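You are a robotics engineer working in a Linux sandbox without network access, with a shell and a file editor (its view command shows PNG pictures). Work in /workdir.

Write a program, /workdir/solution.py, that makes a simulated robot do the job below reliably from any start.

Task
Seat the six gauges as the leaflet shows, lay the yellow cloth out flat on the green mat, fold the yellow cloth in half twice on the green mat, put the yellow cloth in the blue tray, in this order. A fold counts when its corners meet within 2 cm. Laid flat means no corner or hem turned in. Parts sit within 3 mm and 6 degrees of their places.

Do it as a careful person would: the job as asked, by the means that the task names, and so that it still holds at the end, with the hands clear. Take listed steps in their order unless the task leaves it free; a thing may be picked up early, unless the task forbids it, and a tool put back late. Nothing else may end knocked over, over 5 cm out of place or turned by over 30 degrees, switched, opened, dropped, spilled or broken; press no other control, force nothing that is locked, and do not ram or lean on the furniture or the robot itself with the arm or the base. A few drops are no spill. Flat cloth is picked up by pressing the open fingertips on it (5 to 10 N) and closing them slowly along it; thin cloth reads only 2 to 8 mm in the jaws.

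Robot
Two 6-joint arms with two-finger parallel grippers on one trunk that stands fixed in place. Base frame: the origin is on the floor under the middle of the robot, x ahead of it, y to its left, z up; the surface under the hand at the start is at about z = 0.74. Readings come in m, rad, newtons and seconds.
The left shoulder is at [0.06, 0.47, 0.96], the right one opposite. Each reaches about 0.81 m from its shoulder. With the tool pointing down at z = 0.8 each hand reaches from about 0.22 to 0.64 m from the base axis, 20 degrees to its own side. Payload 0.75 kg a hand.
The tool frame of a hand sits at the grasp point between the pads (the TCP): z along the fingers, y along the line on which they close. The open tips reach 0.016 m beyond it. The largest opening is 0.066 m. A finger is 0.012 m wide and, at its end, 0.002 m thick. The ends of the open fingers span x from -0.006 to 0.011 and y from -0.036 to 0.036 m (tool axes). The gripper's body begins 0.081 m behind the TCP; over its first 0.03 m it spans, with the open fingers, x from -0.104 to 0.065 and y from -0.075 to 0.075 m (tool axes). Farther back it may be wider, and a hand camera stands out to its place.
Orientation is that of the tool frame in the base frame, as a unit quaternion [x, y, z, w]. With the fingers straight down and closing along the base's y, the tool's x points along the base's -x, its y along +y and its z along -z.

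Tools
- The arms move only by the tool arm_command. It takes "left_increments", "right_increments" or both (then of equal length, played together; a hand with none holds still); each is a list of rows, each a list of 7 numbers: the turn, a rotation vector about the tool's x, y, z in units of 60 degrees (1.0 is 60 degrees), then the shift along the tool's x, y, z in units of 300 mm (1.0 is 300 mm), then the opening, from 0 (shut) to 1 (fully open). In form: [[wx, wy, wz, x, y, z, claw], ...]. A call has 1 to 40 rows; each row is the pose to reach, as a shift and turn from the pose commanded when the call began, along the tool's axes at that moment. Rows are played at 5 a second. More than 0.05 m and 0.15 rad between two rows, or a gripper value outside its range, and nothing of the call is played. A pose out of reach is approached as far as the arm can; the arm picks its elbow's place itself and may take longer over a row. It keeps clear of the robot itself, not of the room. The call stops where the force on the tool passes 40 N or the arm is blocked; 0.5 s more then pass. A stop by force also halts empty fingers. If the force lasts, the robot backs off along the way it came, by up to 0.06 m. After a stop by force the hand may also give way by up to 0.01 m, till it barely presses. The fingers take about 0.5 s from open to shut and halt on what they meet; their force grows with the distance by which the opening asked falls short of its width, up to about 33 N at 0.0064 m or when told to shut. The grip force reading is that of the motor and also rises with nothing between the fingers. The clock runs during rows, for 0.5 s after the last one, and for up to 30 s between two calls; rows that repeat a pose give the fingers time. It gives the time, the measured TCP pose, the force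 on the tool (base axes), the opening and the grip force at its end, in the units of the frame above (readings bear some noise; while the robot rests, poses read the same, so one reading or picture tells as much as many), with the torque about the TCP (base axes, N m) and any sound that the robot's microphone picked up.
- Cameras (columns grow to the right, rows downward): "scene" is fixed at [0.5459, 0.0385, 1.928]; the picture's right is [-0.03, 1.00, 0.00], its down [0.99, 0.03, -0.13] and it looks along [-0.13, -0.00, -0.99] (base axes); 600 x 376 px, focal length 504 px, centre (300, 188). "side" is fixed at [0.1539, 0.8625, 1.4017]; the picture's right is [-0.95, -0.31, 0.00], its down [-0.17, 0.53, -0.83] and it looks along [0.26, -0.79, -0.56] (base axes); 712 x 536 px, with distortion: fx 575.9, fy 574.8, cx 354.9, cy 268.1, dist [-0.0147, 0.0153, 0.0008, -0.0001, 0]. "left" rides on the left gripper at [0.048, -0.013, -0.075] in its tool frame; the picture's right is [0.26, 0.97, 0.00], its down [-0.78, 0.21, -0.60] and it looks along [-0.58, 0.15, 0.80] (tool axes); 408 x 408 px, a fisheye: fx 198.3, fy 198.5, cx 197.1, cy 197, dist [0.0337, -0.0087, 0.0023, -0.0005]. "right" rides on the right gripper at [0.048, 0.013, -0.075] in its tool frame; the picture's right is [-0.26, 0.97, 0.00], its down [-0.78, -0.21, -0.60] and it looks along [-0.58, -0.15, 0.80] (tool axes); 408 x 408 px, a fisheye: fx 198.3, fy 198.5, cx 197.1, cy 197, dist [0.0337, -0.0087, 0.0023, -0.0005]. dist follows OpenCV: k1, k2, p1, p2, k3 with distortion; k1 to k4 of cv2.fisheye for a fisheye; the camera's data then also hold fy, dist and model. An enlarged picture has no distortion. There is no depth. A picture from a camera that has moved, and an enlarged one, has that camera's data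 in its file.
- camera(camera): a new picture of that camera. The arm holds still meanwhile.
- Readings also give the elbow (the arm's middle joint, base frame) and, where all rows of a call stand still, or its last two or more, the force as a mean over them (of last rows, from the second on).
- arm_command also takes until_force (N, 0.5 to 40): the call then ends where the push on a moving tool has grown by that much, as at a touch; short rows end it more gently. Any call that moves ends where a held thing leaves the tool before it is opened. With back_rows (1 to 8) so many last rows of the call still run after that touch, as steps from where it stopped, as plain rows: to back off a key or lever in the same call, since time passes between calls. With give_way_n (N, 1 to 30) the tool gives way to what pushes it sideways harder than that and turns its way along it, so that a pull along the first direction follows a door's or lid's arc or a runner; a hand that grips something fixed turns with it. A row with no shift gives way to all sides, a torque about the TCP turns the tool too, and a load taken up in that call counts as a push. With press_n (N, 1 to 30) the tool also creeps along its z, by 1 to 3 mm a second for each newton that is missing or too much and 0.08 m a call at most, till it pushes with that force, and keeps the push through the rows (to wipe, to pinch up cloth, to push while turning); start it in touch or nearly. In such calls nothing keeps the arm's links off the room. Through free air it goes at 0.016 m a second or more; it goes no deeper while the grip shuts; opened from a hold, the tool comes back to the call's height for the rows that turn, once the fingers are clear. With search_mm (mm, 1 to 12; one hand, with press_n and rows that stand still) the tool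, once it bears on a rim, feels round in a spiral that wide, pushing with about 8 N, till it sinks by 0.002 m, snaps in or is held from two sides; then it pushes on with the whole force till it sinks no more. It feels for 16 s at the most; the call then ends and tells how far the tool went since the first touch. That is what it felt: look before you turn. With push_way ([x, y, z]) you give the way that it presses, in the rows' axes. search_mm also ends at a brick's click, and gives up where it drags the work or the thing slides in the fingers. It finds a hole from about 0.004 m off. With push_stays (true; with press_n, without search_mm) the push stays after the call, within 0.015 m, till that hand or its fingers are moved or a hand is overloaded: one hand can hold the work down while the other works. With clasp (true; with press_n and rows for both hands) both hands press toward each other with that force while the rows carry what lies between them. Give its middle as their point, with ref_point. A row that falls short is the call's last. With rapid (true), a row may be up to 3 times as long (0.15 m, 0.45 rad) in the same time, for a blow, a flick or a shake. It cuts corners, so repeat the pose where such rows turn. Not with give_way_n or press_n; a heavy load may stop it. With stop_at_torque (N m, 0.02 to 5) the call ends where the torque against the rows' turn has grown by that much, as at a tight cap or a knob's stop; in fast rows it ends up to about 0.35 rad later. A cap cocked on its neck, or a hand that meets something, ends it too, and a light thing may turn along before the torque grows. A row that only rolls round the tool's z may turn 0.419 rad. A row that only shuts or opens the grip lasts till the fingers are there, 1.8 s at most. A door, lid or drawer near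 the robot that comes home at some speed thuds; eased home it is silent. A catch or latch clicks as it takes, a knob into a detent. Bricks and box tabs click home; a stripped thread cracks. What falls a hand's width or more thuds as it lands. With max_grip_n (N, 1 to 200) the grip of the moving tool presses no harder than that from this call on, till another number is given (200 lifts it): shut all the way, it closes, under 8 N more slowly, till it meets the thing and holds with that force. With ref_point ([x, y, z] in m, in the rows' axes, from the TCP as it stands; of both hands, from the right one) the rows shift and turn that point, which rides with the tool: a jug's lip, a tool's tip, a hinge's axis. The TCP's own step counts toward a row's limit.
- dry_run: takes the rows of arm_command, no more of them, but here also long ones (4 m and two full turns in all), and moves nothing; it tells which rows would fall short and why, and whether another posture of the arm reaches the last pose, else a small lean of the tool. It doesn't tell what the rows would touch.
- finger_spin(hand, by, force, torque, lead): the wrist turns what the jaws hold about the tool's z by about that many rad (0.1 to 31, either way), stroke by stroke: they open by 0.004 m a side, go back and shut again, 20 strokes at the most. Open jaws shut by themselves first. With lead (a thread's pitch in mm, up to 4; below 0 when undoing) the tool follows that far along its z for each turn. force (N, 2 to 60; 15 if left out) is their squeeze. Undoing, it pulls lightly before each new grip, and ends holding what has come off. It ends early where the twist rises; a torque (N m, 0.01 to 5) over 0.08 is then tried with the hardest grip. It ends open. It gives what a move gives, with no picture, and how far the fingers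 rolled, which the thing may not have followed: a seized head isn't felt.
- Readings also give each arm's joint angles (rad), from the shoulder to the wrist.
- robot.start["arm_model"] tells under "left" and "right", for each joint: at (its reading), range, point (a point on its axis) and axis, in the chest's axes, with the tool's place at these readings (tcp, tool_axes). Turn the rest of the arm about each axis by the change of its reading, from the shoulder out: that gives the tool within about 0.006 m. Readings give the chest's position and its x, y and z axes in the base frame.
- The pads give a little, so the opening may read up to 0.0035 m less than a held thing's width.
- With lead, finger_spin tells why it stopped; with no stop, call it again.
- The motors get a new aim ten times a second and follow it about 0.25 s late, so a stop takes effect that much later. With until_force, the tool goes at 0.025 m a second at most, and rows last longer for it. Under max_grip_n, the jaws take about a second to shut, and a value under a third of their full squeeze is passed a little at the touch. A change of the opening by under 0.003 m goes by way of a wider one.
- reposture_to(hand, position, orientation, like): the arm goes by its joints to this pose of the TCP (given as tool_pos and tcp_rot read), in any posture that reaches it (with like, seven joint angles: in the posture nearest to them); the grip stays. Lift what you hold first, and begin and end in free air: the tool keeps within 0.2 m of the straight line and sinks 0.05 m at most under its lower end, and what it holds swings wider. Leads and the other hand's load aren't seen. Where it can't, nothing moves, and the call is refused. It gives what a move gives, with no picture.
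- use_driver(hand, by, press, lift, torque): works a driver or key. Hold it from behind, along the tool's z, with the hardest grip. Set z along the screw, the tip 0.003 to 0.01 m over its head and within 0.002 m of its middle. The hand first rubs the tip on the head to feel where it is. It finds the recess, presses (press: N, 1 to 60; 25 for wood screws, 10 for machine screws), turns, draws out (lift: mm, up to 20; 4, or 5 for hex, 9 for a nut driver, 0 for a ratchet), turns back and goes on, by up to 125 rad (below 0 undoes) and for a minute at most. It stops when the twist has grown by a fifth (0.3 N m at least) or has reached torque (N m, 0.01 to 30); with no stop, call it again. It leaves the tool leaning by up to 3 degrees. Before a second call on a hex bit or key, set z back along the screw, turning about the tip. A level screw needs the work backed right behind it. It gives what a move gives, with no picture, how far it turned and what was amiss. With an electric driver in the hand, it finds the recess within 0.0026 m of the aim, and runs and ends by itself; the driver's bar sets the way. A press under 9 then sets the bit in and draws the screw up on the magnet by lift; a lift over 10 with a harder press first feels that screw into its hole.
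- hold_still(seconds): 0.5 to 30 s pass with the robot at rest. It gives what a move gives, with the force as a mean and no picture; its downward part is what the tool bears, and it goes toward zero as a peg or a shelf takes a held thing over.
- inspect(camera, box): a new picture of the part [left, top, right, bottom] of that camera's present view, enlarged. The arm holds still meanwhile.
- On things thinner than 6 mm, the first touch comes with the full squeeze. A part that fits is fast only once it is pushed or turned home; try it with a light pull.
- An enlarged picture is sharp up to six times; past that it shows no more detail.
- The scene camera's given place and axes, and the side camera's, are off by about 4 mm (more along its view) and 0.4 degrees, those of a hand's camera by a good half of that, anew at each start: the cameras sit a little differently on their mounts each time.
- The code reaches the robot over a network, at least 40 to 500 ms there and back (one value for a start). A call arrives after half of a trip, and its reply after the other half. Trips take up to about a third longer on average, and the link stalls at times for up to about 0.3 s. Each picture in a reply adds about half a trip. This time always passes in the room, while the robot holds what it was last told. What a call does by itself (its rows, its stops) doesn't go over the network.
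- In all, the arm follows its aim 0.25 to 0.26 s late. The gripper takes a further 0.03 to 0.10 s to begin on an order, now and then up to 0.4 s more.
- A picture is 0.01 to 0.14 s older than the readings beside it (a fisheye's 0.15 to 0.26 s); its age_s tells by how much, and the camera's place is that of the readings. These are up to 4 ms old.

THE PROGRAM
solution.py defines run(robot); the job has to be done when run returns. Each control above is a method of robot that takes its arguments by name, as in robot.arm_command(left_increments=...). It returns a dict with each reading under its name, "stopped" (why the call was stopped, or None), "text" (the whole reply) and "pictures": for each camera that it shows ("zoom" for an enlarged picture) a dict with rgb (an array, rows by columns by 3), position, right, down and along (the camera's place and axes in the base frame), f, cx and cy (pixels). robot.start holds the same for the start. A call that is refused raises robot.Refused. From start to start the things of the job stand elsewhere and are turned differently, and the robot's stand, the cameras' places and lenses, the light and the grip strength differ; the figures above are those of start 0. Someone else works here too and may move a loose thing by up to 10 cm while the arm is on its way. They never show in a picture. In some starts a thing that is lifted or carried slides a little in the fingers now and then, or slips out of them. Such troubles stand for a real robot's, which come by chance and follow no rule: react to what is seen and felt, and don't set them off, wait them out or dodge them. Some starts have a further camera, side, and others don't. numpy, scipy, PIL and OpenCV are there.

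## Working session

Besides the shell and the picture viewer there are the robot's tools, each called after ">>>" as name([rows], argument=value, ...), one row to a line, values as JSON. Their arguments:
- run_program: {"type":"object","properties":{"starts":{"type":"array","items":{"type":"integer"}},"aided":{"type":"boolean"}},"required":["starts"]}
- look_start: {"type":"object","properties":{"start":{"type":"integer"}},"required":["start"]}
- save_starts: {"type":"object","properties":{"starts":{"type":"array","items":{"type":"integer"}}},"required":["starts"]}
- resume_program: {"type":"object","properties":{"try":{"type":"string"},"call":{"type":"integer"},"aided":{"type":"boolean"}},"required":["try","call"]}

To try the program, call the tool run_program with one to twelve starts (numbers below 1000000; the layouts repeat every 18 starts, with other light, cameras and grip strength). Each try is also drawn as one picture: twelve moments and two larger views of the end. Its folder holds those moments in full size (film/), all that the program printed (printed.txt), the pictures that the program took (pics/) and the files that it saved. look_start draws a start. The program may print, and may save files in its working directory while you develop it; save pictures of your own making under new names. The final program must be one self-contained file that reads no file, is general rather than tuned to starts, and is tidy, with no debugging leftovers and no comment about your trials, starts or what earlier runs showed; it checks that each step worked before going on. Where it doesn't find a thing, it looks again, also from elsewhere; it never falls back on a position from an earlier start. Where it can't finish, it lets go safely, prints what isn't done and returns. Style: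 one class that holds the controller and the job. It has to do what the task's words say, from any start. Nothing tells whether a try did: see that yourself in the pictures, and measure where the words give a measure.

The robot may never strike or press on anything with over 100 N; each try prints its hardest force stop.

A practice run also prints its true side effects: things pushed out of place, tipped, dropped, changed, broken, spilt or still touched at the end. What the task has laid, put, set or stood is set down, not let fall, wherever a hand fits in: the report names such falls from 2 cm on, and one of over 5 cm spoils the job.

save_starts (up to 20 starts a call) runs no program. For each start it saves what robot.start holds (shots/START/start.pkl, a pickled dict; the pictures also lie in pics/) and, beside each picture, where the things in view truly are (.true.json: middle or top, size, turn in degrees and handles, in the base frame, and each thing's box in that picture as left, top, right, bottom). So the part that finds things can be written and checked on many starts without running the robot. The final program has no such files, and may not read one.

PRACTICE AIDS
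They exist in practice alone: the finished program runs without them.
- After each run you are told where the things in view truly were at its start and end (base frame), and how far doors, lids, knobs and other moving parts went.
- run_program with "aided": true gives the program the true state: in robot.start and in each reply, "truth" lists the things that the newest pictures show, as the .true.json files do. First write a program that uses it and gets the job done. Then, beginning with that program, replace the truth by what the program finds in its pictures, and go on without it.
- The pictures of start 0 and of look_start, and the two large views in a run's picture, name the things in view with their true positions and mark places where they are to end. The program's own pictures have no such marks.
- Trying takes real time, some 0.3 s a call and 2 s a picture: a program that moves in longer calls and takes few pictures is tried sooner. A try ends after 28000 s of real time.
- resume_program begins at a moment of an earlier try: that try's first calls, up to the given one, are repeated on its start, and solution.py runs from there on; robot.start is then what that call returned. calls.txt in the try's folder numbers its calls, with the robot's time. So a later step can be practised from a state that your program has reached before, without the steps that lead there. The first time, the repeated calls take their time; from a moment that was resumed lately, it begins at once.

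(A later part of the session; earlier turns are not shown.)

View /workdir/tmp/sheet.png

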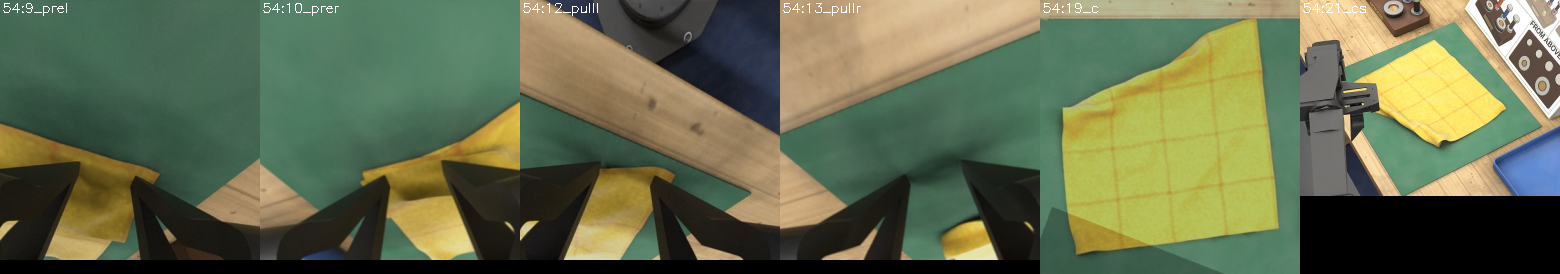

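```bash
cd /workdir && cat src/p5_cloth.py
```

```text
#BEGIN CONSTANTS
CLOTH_SIDE = 0.30
PINCH_OPENING = 0.05
HELD_CLOTH = 0.0009
HANG_Z = 1.07
WIDEST_HOLD = 0.26
DRAG_CURVE = ((0.04, 1, 0), (0.3, 0.88, 0.1), (0.55, 0.72, 0.25), (0.76, 0.48, 0.45), (0.9, 0.24, 0.65), (0.98, 0.08, 0.85), (1, 0, 1))
TRAY_TOP = 0.77
TRAY_SIDE = 0.208
CORNER_WEIGHTS = [1.23, -0.45, -0.52, 0.09, -0.1, -0.94, -0.73, -0.28]
Hold = namedtuple("Hold", "middle yaw span axes")
#END CONSTANTS
    # ---------------------------------------------------------------- seeing the cloth

    def find_tray(self, picture):
        """Finds the blue tray, and lists all that stands around the mat as upright posts."""
        points = self.plane(self.mat + [-0.16, -0.62], (200, 220), TRAY_TOP, 0.002)
        red, yellow, light = self.tints(self.mosaic([picture], points))
        labels, count = ndimage.label(cv2.morphologyEx(((yellow < -0.25) & (red < -0.15)).astype(np.uint8), cv2.MORPH_OPEN, disc(1)))
        boxes = [cv2.minAreaRect(points[labels == label][:, :2].astype(np.float32)) for label in range(1, count + 1)]
        boxes = [box for box in boxes if np.abs(np.array(box[1]) - TRAY_SIDE).max() < 0.025]
        if not boxes:
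            raise Trouble("the blue tray is not in view")
        self.tray = np.array(boxes[0][0]), wrap(boxes[0][2], 90)
        rim = [self.tray[0] + TRAY_SIDE * (way(angle) / 2 + slide * way(angle + 90))
               for angle in self.tray[1] + np.arange(0, 360, 90) for slide in np.linspace(-0.5, 0.5, 20)]
        self.around = np.vstack([self.posts(), [(*point, 0.003, TRAY_TOP) for point in rim]])
        self.log("tray", *self.tray, boxes[0][1])  #dbg

    def cloth_mask(self, image, points):
        red, yellow, light = self.tints(image)
        sure = (yellow > 0.6) & (red > -0.08) & (red < 0.45) & (light > 3.3)
        likely = sure | (self.on_mat(points, 0.006) & (red > -0.1) & (yellow > 0.2))
        sure = largest_blob(cv2.morphologyEx(sure.astype(np.uint8), cv2.MORPH_OPEN, disc(2)))
        labels = ndimage.label(cv2.morphologyEx(likely.astype(np.uint8), cv2.MORPH_OPEN, disc(1)))[0]
        return ndimage.binary_fill_holes(np.isin(labels, labels[sure]) & (labels > 0))

    def look_at_cloth(self):
        """The cloth from above, with both hands out of the way."""
        self.park(*HANDS)
        frame = self.take("scene")
        with contextlib.suppress(Trouble):
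            self.find_tray(frame)
        points = self.plane(MAP_ORIGIN, np.array(MAP_SHAPE) // 3, MAT_Z, 3 * MAP_STEP)
        near = np.abs(points[..., :2] - self.mat - [-0.02, -0.15]) < [0.235, 0.5]
        mask = self.cloth_mask(self.mosaic([frame], points) * near.all(-1, keepdims=True), points)
        if mask.sum() * (3 * MAP_STEP) ** 2 < 0.004:
            raise Trouble("the yellow cloth is not in view")
        low, high = points[mask][:, :2].min(0) - 0.03, points[mask][:, :2].max(0) + 0.03
        points = self.plane(low, ((high - low) / MAP_STEP).astype(int), MAT_Z + 0.002)
        image = self.mosaic([frame] + self.take_tiles(low + 0.02, high - 0.02), points)
        cloth = {"image": image, "origin": low, "mask": self.cloth_mask(image, points)}
        cloth["outline"] = low + MAP_STEP * self.smooth_outline(cloth["mask"])
        cloth["middle"] = points[cloth["mask"]][:, :2].mean(0)
        cloth["area"] = cloth["mask"].sum() * MAP_STEP ** 2
        self.dump("cloth", cloth=cloth, truth=self.truth("yellow cloth"), mat=self.mat)  #dbg
        return cloth

    @staticmethod
    def smooth_outline(mask):
        """A mask's outline in cells, anticlockwise and evenly spaced."""
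        outline = ndimage.gaussian_filter1d(outline_of(mask), 1.0, axis=0, mode="wrap")
        if (outline[:, 0] * np.roll(outline[:, 1], -1) - outline[:, 1] * np.roll(outline[:, 0], -1)).sum() < 0:
            outline = outline[::-1]
        outline = np.vstack([outline, outline[:1]])
        run = np.r_[0, np.cumsum(length(np.diff(outline, axis=0)))]
        return np.stack([np.interp(np.arange(0, run[-1] - 0.5), run, column) for column in outline.T], 1)

    def find_tips(self, cloth):
        """The points of the cloth's outline, each with the odds that it is one of the cloth's own corners."""
        outline = self.smooth_outline(cloth["mask"])
        red, _, light = self.tints(cloth["image"], 1.0)
        inside = cv2.erode(cloth["mask"].astype(np.uint8), disc(6)) > 0
        stripes = np.clip(red - np.median(red[cloth["mask"]]) - 0.03, 0, 0.05) / 0.05
        creases = length(np.stack(np.gradient(blur(light, 1.0)), -1))

        def bend(reach):
            ahead, behind = np.roll(outline, -reach, 0) - outline, outline - np.roll(outline, reach, 0)
            return np.degrees(np.arctan2(behind[:, 0] * ahead[:, 1] - behind[:, 1] * ahead[:, 0], (ahead * behind).sum(1)))

        bends = {reach: bend(reach) for reach in (5, 12, 25, 45)}
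        peak = bends[5] + bends[12] + bends[25]
        cells = np.moveaxis(np.indices(inside.shape), 0, -1)
        tips = []
        for index in np.flatnonzero((peak == ndimage.maximum_filter1d(peak, 41, mode="wrap")) & (peak > 70)):
            tip = outline[index]
            sides = [outline[(index + sign * np.arange(4, 41)) % len(outline)] - tip for sign in (1, -1)]
            ways = [unit(side[20] - side[0]) for side in sides]
            inward = heading(ways[0]) + (heading(ways[1]) - heading(ways[0])) % 360 / 2
            along = (cells - tip) @ np.array([way(inward - 45), way(inward + 45)]).T
            cell = inside & (along.max(-1) < 58) & (along.min(-1) > -10)
            near = cell & (along.max(-1) < 40)
            crooked = sum(np.std(side @ [-straight[1], straight[0]]) for side, straight in zip(sides, ways))
            features = [min(bends[5][index], 75) / 30, abs(bends[12][index] - 88) / 30, max(0, 85 - bends[25][index]) / 30,
                        max(0, bends[25][index] - 95) / 30, np.log(crooked + 0.5),
                        np.sqrt(stripes[cell].mean()) * 5 if cell.any() else 1,
                        np.log(creases[near].mean() * 100 + 0.3) if near.any() else 1, 1.0]
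            tips.append({"at": cloth["origin"] + MAP_STEP * tip, "index": index, "inward": inward, "sharp": bends[25][index] > 60,
                         "features": features,  #dbg
                         "odds": 1 / (1 + np.exp(-np.dot(features, CORNER_WEIGHTS)))})
        return tips

    @staticmethod
    def corners_of(cloth, yaw):
        """Where the straight sides of an oblong cloth meet, seen along about this heading:
        near left, near right, far right, far left."""
        outline = cloth["outline"]
        yaw += wrap(cv2.minAreaRect((outline / MAP_STEP).astype(np.float32))[2] - yaw, 90)
        ends = [np.argmax(outline @ way(yaw + angle)) for angle in (45, 135, 225, 315, 45)]
        lines = []
        for first, last in zip(ends, ends[1:]):
            side = np.roll(outline, -first, 0)[:max(4, (last - first) % len(outline))]
            side = side[len(side) // 10:len(side) - len(side) // 10]
            dx, dy, x, y = cv2.fitLine(side.astype(np.float32), cv2.DIST_L1, 0, 1e-4, 1e-3).ravel()
            lines.append(np.cross([x, y, 1], [x + dx, y + dy, 1]))
        corners = np.cross(lines, np.roll(lines, -1, 0))
        return corners[:, :2] / (corners[:, 2:] + 1e-9)

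    def glance(self, hand, middle, reach=0.12):
        """The points around a middle at which a hand's camera shows cloth lying on the bench."""
        points = self.plane(np.asarray(middle)[:2] - reach, (int(2 * reach / MAP_STEP),) * 2, MAT_Z + 0.002)
        image = self.mosaic([self.locate(hand)], points)
        mask = self.cloth_mask(image, points)
        self.trace_mask("g" + hand[0], image, mask)  #dbg
        return points[mask][:, :2]

    # ---------------------------------------------------------------- handling the cloth

    def plan_pinch(self, hand, point, across):
        """The best way to pinch at a point, closing along one of the headings across: cost and pose."""
        bearing, plans = self.bearing(hand, point), []
        for yaw in bearing + np.arange(-100, 101, 5):
            skew = min(abs(wrap(yaw + 90 - wanted, 180)) + extra for wanted, extra in across)
            plans.append((skew + 0.03 * abs(yaw - bearing), yaw))
        best = np.inf, None
        for cost, yaw in sorted(plans):
            for pitch in range(14, 45, 3):
                total = cost + 0.3 * pitch + max(0, pitch - 35)
                if total >= best[0]:
                    break
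                pose = self.tips_to(at(point, self.ground(point)), tool_axes(yaw, pitch), claw=PINCH_OPENING / MAX_OPENING)
                distance, bend = self.stretch(hand, pose["to"], pose["axes"])
                if (0.26 < distance < 0.565 and 0.4 < bend < 2
                        and self.clearance(pose["to"], pose["axes"], PINCH_OPENING, self.around) > 0.006):
                    best = total, pose
        return best

    def plan_scoop(self, hem, out, yaw, pitch, opening=0.042, tilt=8, lead=0.006):
        """A pinch for several layers: the outer finger starts on the mat beside their hem and sweeps them up."""
        out = at(way(out), 0)
        axes = turn(np.cross(UP, out) * np.radians(tilt)) @ tool_axes(yaw, pitch)
        half = axes[:, 1] * np.sign(axes[:, 1] @ out) * opening / 2
        return self.tips_to(at(hem, MAT_Z) + lead * out - half, axes, claw=opening / MAX_OPENING, sweep=half * [-1, -1, 1])

    def press(self, force, **routes):
        """Moves hands through waypoints while their fingertips press down on the bench."""
        down = unit(sum(-UP @ self.goal[hand][1] for hand in routes))
        self.move(pace=0.01, rest=0, options={"press_n": force, "push_way": down.tolist()}, **routes)

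    def touch_down(self, poses, force):
        """Brings the fingertips of one or both hands down on the bench from above."""
        self.move(**{hand: [dict(pose, to=at(pose["to"], 0.9)), {"by": UP * (pose["to"][2] - 0.865)}] for hand, pose in poses.items()})
        for hand in poses:
            self.locate(hand)
            self.trim(hand)
        self.move(pace=0.012, **{hand: {"to": pose["to"] + UP * 0.005} for hand, pose in poses.items()})
        self.press(force, **{hand: {"rows": 5} for hand in poses})

    def lift_off(self, *hands, by=0.025):
        """Raises hands that have pressed on the bench, and takes up the height that the pressing has left them at."""
        with contextlib.suppress(Trouble):
            self.move(pace=0.012, **{hand: {"by": UP * by} for hand in hands})
        for hand in hands:
            self.aim[hand] = self.aim[hand][0] + UP * (self.pose(hand)[0] - self.goal[hand][0]), self.aim[hand][1]

    def pinch(self, poses):
        """Presses the open fingertips of one or both hands on the cloth, closes them and lifts it a little."""
        self.touch_down(poses, 6.5)
        self.trace_tips("pre", poses)  #dbg
        with contextlib.suppress(Trouble):
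            self.move(rest=0, **{hand: {"claw": 0, "by": pose.get("sweep", 0.0), "rows": 6 if "sweep" in pose else 3}
                                 for hand, pose in poses.items()})
        self.claw.update({hand: 0 for hand in poses})
        with contextlib.suppress(Trouble):
            self.move(rest=0, **{hand: {"claw": 0} for hand in poses})
        self.lift_off(*poses)
        self.log("PINCH", *[f"{self.opening(h) * 1e3:.1f}mm {self.reading[h + '_finger_force']}N" for h in poses])  #dbg
        self.trace_tips("pin", poses)  #dbg
        self.check_hold(*poses)

    def check_hold(self, *hands):
        for hand in hands:
            if self.opening(hand) < HELD_CLOTH:
                raise Trouble(f"the {hand} hand does not hold the cloth")

    def within_reach(self, hand, point, axes):
        """A waypoint for the fingertips with these axes, leant outward or inward only as far as reach demands."""
        across = at(way(self.bearing(hand, point) - 90), 0)
        for lean in sorted(range(-30, 91), key=abs):
            pose = self.tips_to(point, turn(across * np.radians(lean)) @ axes)
            distance, bend = self.stretch(hand, pose["to"], pose["axes"])
            if distance < 0.565 and 0.38 < bend < 2.0:
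                if point[2] > 0.86 or (self.clearance(pose["to"], pose["axes"], 0.03, self.around) > 0.005 and (
                        pose["to"] + self.gripper_shape(0.0) @ pose["axes"].T)[:, 2].min() > min(0.755, point[2] - 0.01)):
                    return pose
                break
        raise Trouble(f"the {hand} hand cannot reach {np.round(point, 2)}")

    @staticmethod
    def hold_of(poses, splay=14):
        """How two hands will hold the cloth after these pinches, with their wrists splayed apart."""
        left, right = (poses[hand]["to"] + poses[hand].get("sweep", 0.0) + poses[hand]["axes"] @ TIPS for hand in HANDS)
        yaw = wrap(heading(left - right) - 90)
        rolls = {hand: np.clip(wrap(heading(poses[hand]["axes"][:, 1]) - 90 - yaw + 45 * SIDE[hand]), -85, 85) - 45 * SIDE[hand]
                 for hand in HANDS}
        axes = {hand: turn([-np.radians(splay) * SIDE[hand], 0, 0]) @ tool_axes(rolls[hand]) for hand in HANDS}
        return Hold((left + right)[:2] / 2, yaw, length((left - right)[:2]) - 0.002, axes)

    def abreast(self, hold, path):
        """Routes for both hands with the cloth between them; a path lists their middle, height and heading."""
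        routes = {hand: [self.within_reach(hand, at(middle + way(yaw + 90) * SIDE[hand] * hold.span / 2, z),
                                           turn(UP * np.radians(yaw)) @ hold.axes[hand]) for middle, z, yaw in path]
                  for hand in HANDS}
        if min(self.hand_gap([(pose["to"], pose["axes"]) for pose in pair]) for pair in zip(*routes.values())) < 0.022:
            raise Trouble("the hands would come too close")
        return routes

    @staticmethod
    def hang_path(hold, middle, yaw, z):
        """A path that peels the held cloth off the bench and turns it as it comes free."""
        return [(hold.middle + part * (middle - hold.middle), height, hold.yaw + turned * (yaw - hold.yaw))
                for part, height, turned in ((0.05, 0.87, 0.1), (0.2, 0.97, 0.35), (0.55, z, 0.75), (1, z, 1))]

    @staticmethod
    def drag_path(start, end, yaw, drop, low):
        """A path that lays cloth hanging down by drop so that its lowest hem always trails."""
        travel = length(end - start)
        return [(start + unit(end - start) * (ahead * drop + dragged * (travel - drop)), max(low, MAT_Z + height * drop), yaw)
                for ahead, height, dragged in DRAG_CURVE]

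    @staticmethod
    def first_feasible(plan, choices):
        """The plan for the first of these choices with which it is within reach."""
        for choice in choices:
            with contextlib.suppress(Trouble):
                return plan(choice)
        raise Trouble("the cloth cannot be laid within reach")

    def let_go(self, *hands):
        """Opens the hands and lifts them off; shutting them then tells whether cloth has come along."""
        for claw in (0.55, 1.0, 1.0):
            self.move(rest=1, **{hand: {"claw": claw} for hand in hands})
            self.move(pace=0.02, rest=0, **{hand: [{"by": UP * 0.07}, {"claw": 0}] for hand in hands})
            hands = [hand for hand in hands if self.opening(hand) > HELD_CLOTH]
            if not hands:
                return
            self.log("HOOKED", hands)  #dbg
            self.move(pace=0.02, **{hand: {"by": -UP * 0.065} for hand in hands})

    def trail(self, hand):
        """Lets the cloth hang from one hand, then draws it out across the mat toward that hand's side."""
        side, route, now = SIDE[hand], [], self.tips(hand)
        roll = np.clip(wrap(heading(self.goal[hand][1][:, 1]) - 90 - self.bearing(hand, now)), -70, 70)
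        path = [at(now, max(now[2], 0.95)), at(now, 1.17)] + [
            at(self.mat + [-0.06, y * side], z) for y, z in ((-0.14, 1.17), (-0.13, 1.08), (-0.03, 0.94), (0.08, 0.81), (0.15 - 0.02 * side, 0.765))]
        for point in path:
            bearing = self.bearing(hand, point)
            route.append(self.first_feasible(lambda back: self.within_reach(hand, point - at(back * way(bearing), 0), tool_axes(bearing + roll)),
                                             np.arange(0, 0.3, 0.01)))
        self.move(rest=3, **{hand: route[:3]})
        self.move(pace=0.03, **{hand: route[3:]})
        self.let_go(hand)

    def recover_cloth(self):
        """After trouble, lays whatever the hands still hold on the bench, and frees them."""
        holding = [hand for hand in HANDS if self.claw[hand] == 0 and self.opening(hand) > HELD_CLOTH]
        if not holding or max(self.tips(hand)[2] for hand in holding) < 0.8:
            self.let_go(*[hand for hand in HANDS if self.tips(hand)[2] < 0.8] or HANDS)
            return
        other = HANDS[holding[-1] == "left"]
        self.move(**{other: {"claw": 1.0}})
        self.move(**{other: {"by": at(-0.05 * way(self.bearing(other, self.tips(other))), 0.04)}})
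        self.park(other)
        self.trail(holding[-1])

    # ---------------------------------------------------------------- laying the cloth flat

    def find_grips(self, cloth):
        """Places on the cloth's outline to take hold of: its points, and its straight stretches."""
        tips, outline = self.find_tips(cloth), cloth["outline"]
        grips = list(tips)
        for index in range(0, len(outline) - 10, 25):
            ahead, behind = outline[(index + 15) % len(outline)] - outline[index], outline[index] - outline[index - 15]
            if abs(wrap(heading(ahead) - heading(behind))) < 30 and all(abs(wrap(index - tip["index"], len(outline))) > 20 for tip in tips):
                grips.append({"at": outline[index], "index": index, "inward": heading(ahead + behind) + 90, "sharp": False, "odds": 0.0})
        for grip in grips:
            grip["worth"] = grip["odds"] + 0.2 * grip["sharp"] - 0.5 * sum(length(grip["at"] - place) < 0.02 for place in self.tried)
        return grips

    def plan_grip(self, hand, grip, toward):
        """The pinch for a grip; at a point of the outline it closes across the hem that runs toward a place."""
        if not grip["sharp"]:
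            return self.plan_pinch(hand, grip["at"] + 0.01 * way(grip["inward"]), [(grip["inward"], 0)])
        hem, across = sorted(grip["inward"] + np.array([45, -45]), key=lambda yaw: abs(wrap(yaw - heading(toward - grip["at"]))))
        return self.plan_pinch(hand, grip["at"] + 0.013 * way(hem) + 0.01 * way(across), [(across, 0), (grip["inward"], 10), (hem, 15)])

    def plan_spread(self, hold, span, outward):
        """Paths to hang the cloth from both hands and to lay it on the mat, moving outward or toward the robot."""
        def plan(far):
            far, near = (np.array([self.mat[0] + x, np.clip(0, self.mat[1] - 0.03, self.mat[1])])
                         for x in (far, max(-0.205, far - 0.33) if outward else -0.165))
            start, end = (near, far) if outward else (far, near)
            paths = self.hang_path(hold, start, 0, HANG_Z), self.drag_path(start, end, 0, 0.29 if outward else 0.275, 0.752)
            self.abreast(hold._replace(span=span), paths[0][-1:] + paths[1])
            self.abreast(hold, paths[0])
            return paths

        return self.first_feasible(plan, np.arange(0.16, 0.06, -0.015))

    def choose_pair(self, cloth, grips):
        """The best two grips for opening the cloth further with both hands: their pinches, or None."""
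        pairs = []
        for left, right in itertools.permutations(grips, 2):
            span, yaw = length(left["at"] - right["at"]), wrap(heading(left["at"] - right["at"]) - 90)
            if 0.14 < span < 0.325 and abs(yaw) < 100 and max(left["odds"], right["odds"]) > 0:
                detour = abs(wrap(left["index"] - right["index"], len(cloth["outline"]))) * MAP_STEP / span - 1
                worth = left["worth"] + right["worth"] + max(left["odds"], right["odds"]) / 2 + 2 * min(1.0, span / CLOTH_SIDE)
                pairs.append((worth - min(1.5, 8 * detour) - abs(yaw) / 300 - left["at"][0] - right["at"][0], left, right))
        best = -np.inf, None, None
        for worth, left, right in sorted(pairs, key=lambda pair: -pair[0])[:40]:
            if worth < best[0]:
                break
            (cost, pose), (other_cost, other) = self.plan_grip("left", left, right["at"]), self.plan_grip("right", right, left["at"])
            worth -= (cost + other_cost) / 150
            if worth > best[0] and self.hand_gap([(one["to"], one["axes"]) for one in (pose, other)]) > 0.025:
                with contextlib.suppress(Trouble):
                    self.plan_spread(self.hold_of({"left": pose, "right": other}), WIDEST_HOLD, True)
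                    best = worth, {"left": pose, "right": other}, (left, right)
        return best[1:]

    def tauten(self, hold, place):
        """Parts the hands until the cloth between them is about taut. Returns the new hold."""
        def span():
            left, right = (place + axes @ TIPS for place, axes in map(self.pose, HANDS))
            return length(left - right)

        spans = [span()]
        while hold.span < WIDEST_HOLD - 0.005:
            hold = hold._replace(span=min(WIDEST_HOLD, hold.span + 0.011))
            self.move(**self.abreast(hold, [place]))
            spans.append(span())
            if len(spans) > 2 and spans[-1] - spans[-2] < 0.006 and hold.span - spans[-1] > 0.01:
                self.log("TAUT", hold.span, np.array(spans[-4:]))  #dbg
                return hold._replace(span=spans[-1] - 0.004)
        self.log("WIDE", hold.span, np.array(spans[-4:]))  #dbg
        return hold

    def spread(self, poses, outward):
        """Hangs the cloth from two pinches and lays it out on the mat."""
        hold = self.hold_of(poses)
        hang, lay = self.plan_spread(hold, max(hold.span, WIDEST_HOLD), outward)
        self.log("SPREAD", outward, "span", hold.span, "yaw", hold.yaw, "from", hang[-1][0][0] - self.mat[0], "to", lay[-1][0][0] - self.mat[0])  #dbg
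        self.pinch(poses)
        self.move(pace=0.03, rest=4, **self.abreast(hold, hang))
        self.check_hold(*HANDS)
        hold = self.tauten(hold, hang[-1])
        self.check_hold(*HANDS)
        self.move(pace=0.022, **self.abreast(hold, lay))
        self.let_go(*HANDS)

    def fetch(self, cloth, grips):
        """Draws the cloth out across the mat with one hand."""
        plans = [(*self.plan_grip(hand, grip, cloth["middle"]), hand, grip) for grip in grips for hand in HANDS
                 if abs(grip["at"][1] - 0.47 * SIDE[hand]) < 0.65]
        plans = [plan for plan in plans if plan[1]]
        if not plans:
            raise Trouble("the yellow cloth is out of reach")
        _, pose, hand, grip = min(plans, key=lambda plan: plan[0] / 150 - plan[3]["worth"])
        self.log("FETCH", hand, grip["odds"])  #dbg
        self.tried.append(grip["at"])
        self.pinch({hand: pose})
        self.tried.clear()
        self.trail(hand)

    def measure(self, cloth, yaw):
        """An oblong cloth's corners, its sides (near, right, far, left), and how far its outline falls short
        of each corner."""
        corners = self.corners_of(cloth, yaw)
        short = length(cloth["outline"][:, None] - corners).min(0)
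        return corners, length(np.roll(corners, -1, 0) - corners), short

    def lies_flat(self, cloth):
        """Whether the cloth lies on the mat at its full size, with no corner or hem turned in."""
        corners, sides, short = self.measure(cloth, 0)
        self.log("FLAT?", cloth["area"] / 0.09, sides * 1e3, short * 1e3)  #dbg
        return (cloth["area"] > 0.945 * CLOTH_SIDE ** 2 and np.abs(sides - CLOTH_SIDE).max() < 0.016 and short.max() < 0.012
                and self.on_mat(corners, -0.003).all() and abs(wrap(heading(corners[0] - corners[1]) - 90)) < 20)

    def lay_flat(self):
        """Opens the cloth move by move. Laying it outward leaves two free corners nearest to the robot;
        laying it back by those leaves it flat. Returns the view of it."""
        outward = True
        for _ in range(30):
            try:
                cloth = self.look_at_cloth()
                self.trace_cloth(f"n{self.robot._n}", cloth)  #dbg
                if self.lies_flat(cloth):
                    return cloth
                grips = self.find_grips(cloth)
                poses, pair = self.choose_pair(cloth, grips)
                if poses is None:
                    outward = True
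                    self.fetch(cloth, grips)
                    continue
                hold = self.hold_of(poses)
                outward = not (outward and hold.span > 0.245 and abs(hold.yaw) < 30 and min(grip["odds"] for grip in pair) > 0.4)
                self.log("PAIR", *[grip["odds"] for grip in pair]); self.trace_pair(pair)  #dbg
                self.tried += [grip["at"] for grip in pair]
                self.spread(poses, outward)
                self.tried.clear()
            except Trouble as trouble:
                print("Trying again:", trouble)
                self.log("TROUBLE", trouble)  #dbg
                outward = True
                self.recover_cloth()
        raise Trouble("the cloth could not be laid flat")
```

```bash
cd /workdir && cat src/p6_fold.py && cat src/init.txt && cat go.sh && cat build.py && wc -l src/* exp/common.py
```

```text
#BEGIN CONSTANTS
FOLD_YAW = 45
#END CONSTANTS
    # ---------------------------------------------------------------- folding

    def fold(self, poses, hem, yaw, width, beyond, low):
        """Hangs the cloth from one hem, lays its lower half on the mat and brings the held hem down on the other."""
        hold = self.hold_of(poses, 36)
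        hang = self.abreast(hold, self.hang_path(hold, hem - 0.06 * way(yaw), yaw, 1.04))
        lay = self.abreast(hold, [(hem + far * way(yaw), z, yaw) for far, z in ((-0.04, 1.0), (0.05, 0.975), (0.13, 0.92), (0.14, 0.87), (0.10, 0.85))])
        self.pinch(poses)
        self.move(pace=0.03, rest=4, **hang)
        self.check_hold(*HANDS)
        self.trace_side("hang", at(hem, 0.9))  #dbg
        self.move(pace=0.02, **lay)
        self.trace_side("top", at(hem + 0.08 * way(yaw), 0.8))  #dbg
        for path in [(0.03, 0.79)], [(0.005, low + 0.012), (0, low)]:
            corners = []
            for hand in HANDS:
                points = self.glance(hand, hem + 0.03 * way(yaw) + way(yaw + 90) * SIDE[hand] * width / 2)
                corners.append(points[np.argmax(points @ way(yaw + 135 * SIDE[hand]))])
            self.log("HEM", (np.mean(corners, 0) - hem) @ np.array([way(yaw), way(yaw + 90)]).T, wrap(heading(corners[0] - corners[1]) - 90 - yaw), length(corners[0] - corners[1]))  #dbg
            hem, yaw = np.mean(corners, 0), wrap(heading(corners[0] - corners[1]) - 90)
            self.move(pace=0.015, **self.abreast(hold, [(hem + (beyond + far) * way(yaw), z, yaw) for far, z in path]))
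        self.trace_tips("end", HANDS)  #dbg
        self.let_go(*HANDS)

    def half_line(self, cloth, near, far, inward):
        """The point of a side hem that halves it: at the middle stripe if that shows, else between its corners."""
        along, middle = unit(far - near), (near + far) / 2
        slides, depths = np.arange(-0.025, 0.0251, MAP_STEP), np.arange(-0.02, 0.045, MAP_STEP)
        points = middle + slides[:, None, None] * along + depths[:, None] * inward
        cells = np.moveaxis((points - cloth["origin"]) / MAP_STEP, -1, 0)
        inside = ndimage.map_coordinates(cloth["mask"].astype(np.float32), cells, order=1)
        red = ndimage.map_coordinates(self.tints(cloth["image"])[0], cells, order=1)[:, (inside > 0.9).all(0)][:, 4:].mean(1)
        slide = slides[red.argmax()] if red.max() > np.median(red) + 0.025 else 0.0
        self.log("half", slide, red.max() - np.median(red))  #dbg
        return middle + slide * along + (depths[-1] - inside.sum(1).mean() * MAP_STEP) * inward

    def fold_once(self, cloth):
        """Lifts the cloth by its half line, so that it hangs double, and draws it down onto the mat at a slant."""
        corners, poses = self.corners_of(cloth, 0), {}
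        across = unit(corners[0] + corners[3] - corners[1] - corners[2])
        for hand, near, far in zip(HANDS, corners[:2], corners[:1:-1]):
            point = self.half_line(cloth, near, far, -SIDE[hand] * across) - 0.011 * SIDE[hand] * across
            poses[hand] = dict(self.plan_pinch(hand, point, [(heading(across) - 90, 0)])[1], claw=0.055 / MAX_OPENING)
        hold = self.hold_of(poses)
        crease = self.mat + [-0.01, 0] - 0.06 * way(FOLD_YAW)
        path = [(crease + far * way(FOLD_YAW), z, FOLD_YAW * part) for far, z, part in
                ((0.17, 0.89, 0.7), (0.15, 0.86, 0.8), (0.08, 0.835, 1), (0.035, 0.79, 1), (0, 0.754, 1))]
        hang, lay = self.abreast(hold, [(hold.middle, 0.895, hold.yaw), path[0]]), self.abreast(hold, path[1:])
        self.pinch(poses)
        self.move(pace=0.025, rest=4, **hang)
        self.check_hold(*HANDS)
        self.trace_side("hang", at(crease + 0.1, 0.85))  #dbg
        self.move(pace=0.02, **lay)
        self.let_go(*HANDS)

    def fold_again(self, cloth):
        corners = self.corners_of(cloth, FOLD_YAW - 90)
        along = heading(corners[0] - corners[1])
        poses = {hand: self.plan_scoop(corner - 0.014 * SIDE[hand] * way(along), along + 90, along + 90 + 90 * SIDE[hand], 36)
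                 for hand, corner in zip(HANDS, corners)}
        self.log("gap", self.hand_gap([(poses[h]["to"], poses[h]["axes"]) for h in HANDS]))  #dbg
        hem = np.array([self.mat[0] - 0.12, np.clip(-0.06, self.mat[1] - 0.1, self.mat[1] + 0.1)])
        self.fold(poses, hem, 0, CLOTH_SIDE / 2, 0.018, 0.757)

        self.scene_pose = self.mat = self.mat_yaw = self.mat_mask = self.map = self.tiles = None
        self.stand = self.overhead = self.outlines = self.held = None
        self.places, self.seated = {}, []
        self.tray = self.around = None
        self.tried = []
#!/bin/bash
cd /workdir; cat exp/common.py exp/$1.py > tmp/e.py; python3 build.py tmp/e.py; python3 -m py_compile solution.py
"""build.py [final | experiment.py]"""
import sys,glob,re,os
os.chdir('/workdir')
arg=sys.argv[1] if len(sys.argv)>1 else None
parts=[open(f).read() for f in sorted(glob.glob('src/p*.py'))]
consts=''; inits=''
for i,p in enumerate(parts):
    m=re.search(r'#BEGIN CONSTANTS\n(.*?)#END CONSTANTS\n',p,re.S)
    if m: consts+='\n'+m.group(1); p=p.replace(m.group(0),'')
    parts[i]=p
src=''.join(parts).replace('#CONSTANTS\n',consts).replace('        #INIT\n',open('src/init.txt').read())
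if arg=='final':
    src='\n'.join(l for l in src.split('\n') if '#dbg' not in l).rstrip()+'\n\n\ndef run(robot):\n    Job(robot).run()\n'
    open('solution.py','w').write(src)
else:
    src+=open('src/dbg.py').read()+'''
class Spy:
    def __init__(s,r): s.r=r; s.start=r.start; s.Refused=r.Refused; s._n=0; s._last=r.start
    def __getattr__(s,k):
        def f(**kw):
            s._n+=1; o=getattr(s.r,k)(**kw)
            if 'truth' in o: s._last=o
            return o
        return f
def restore(robot,path):
    import pickle
    j=Job.__new__(Job); j.__dict__.update(pickle.load(open(path,'rb'))); j.robot=Spy(robot)
    j.seated=[BYNAME[g[0]] for g in getattr(j,'seated',[])]
    for k in ('places',): setattr(j,k,{BYNAME[g[0]]:v for g,v in getattr(j,k,{}).items()})
    j.__dict__.setdefault('offset',{h:np.zeros(3) for h in HANDS})
    return j
BYNAME={g.name:g for g in GAUGES}
import copyreg; copyreg.pickle(Gauge,lambda g:(tuple,(tuple(g),)))
cv2.setNumThreads(1)
'''
    open('dev.py','w').write(src)
    open('solution.py','w').write(src+(open(arg).read() if arg else 'def run(robot):\n    Job(Spy(robot)).run()\n'))
    74 src/dbg.py
     5 src/init.txt
   103 src/p0_head.py
   245 src/p1_arm.py
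   334 src/p2_see.py
    50 src/p3_room.py
   449 src/p4_gauges.py
   427 src/p5_cloth.py
    67 src/p6_fold.py
   139 exp/common.py
  1893 total
```

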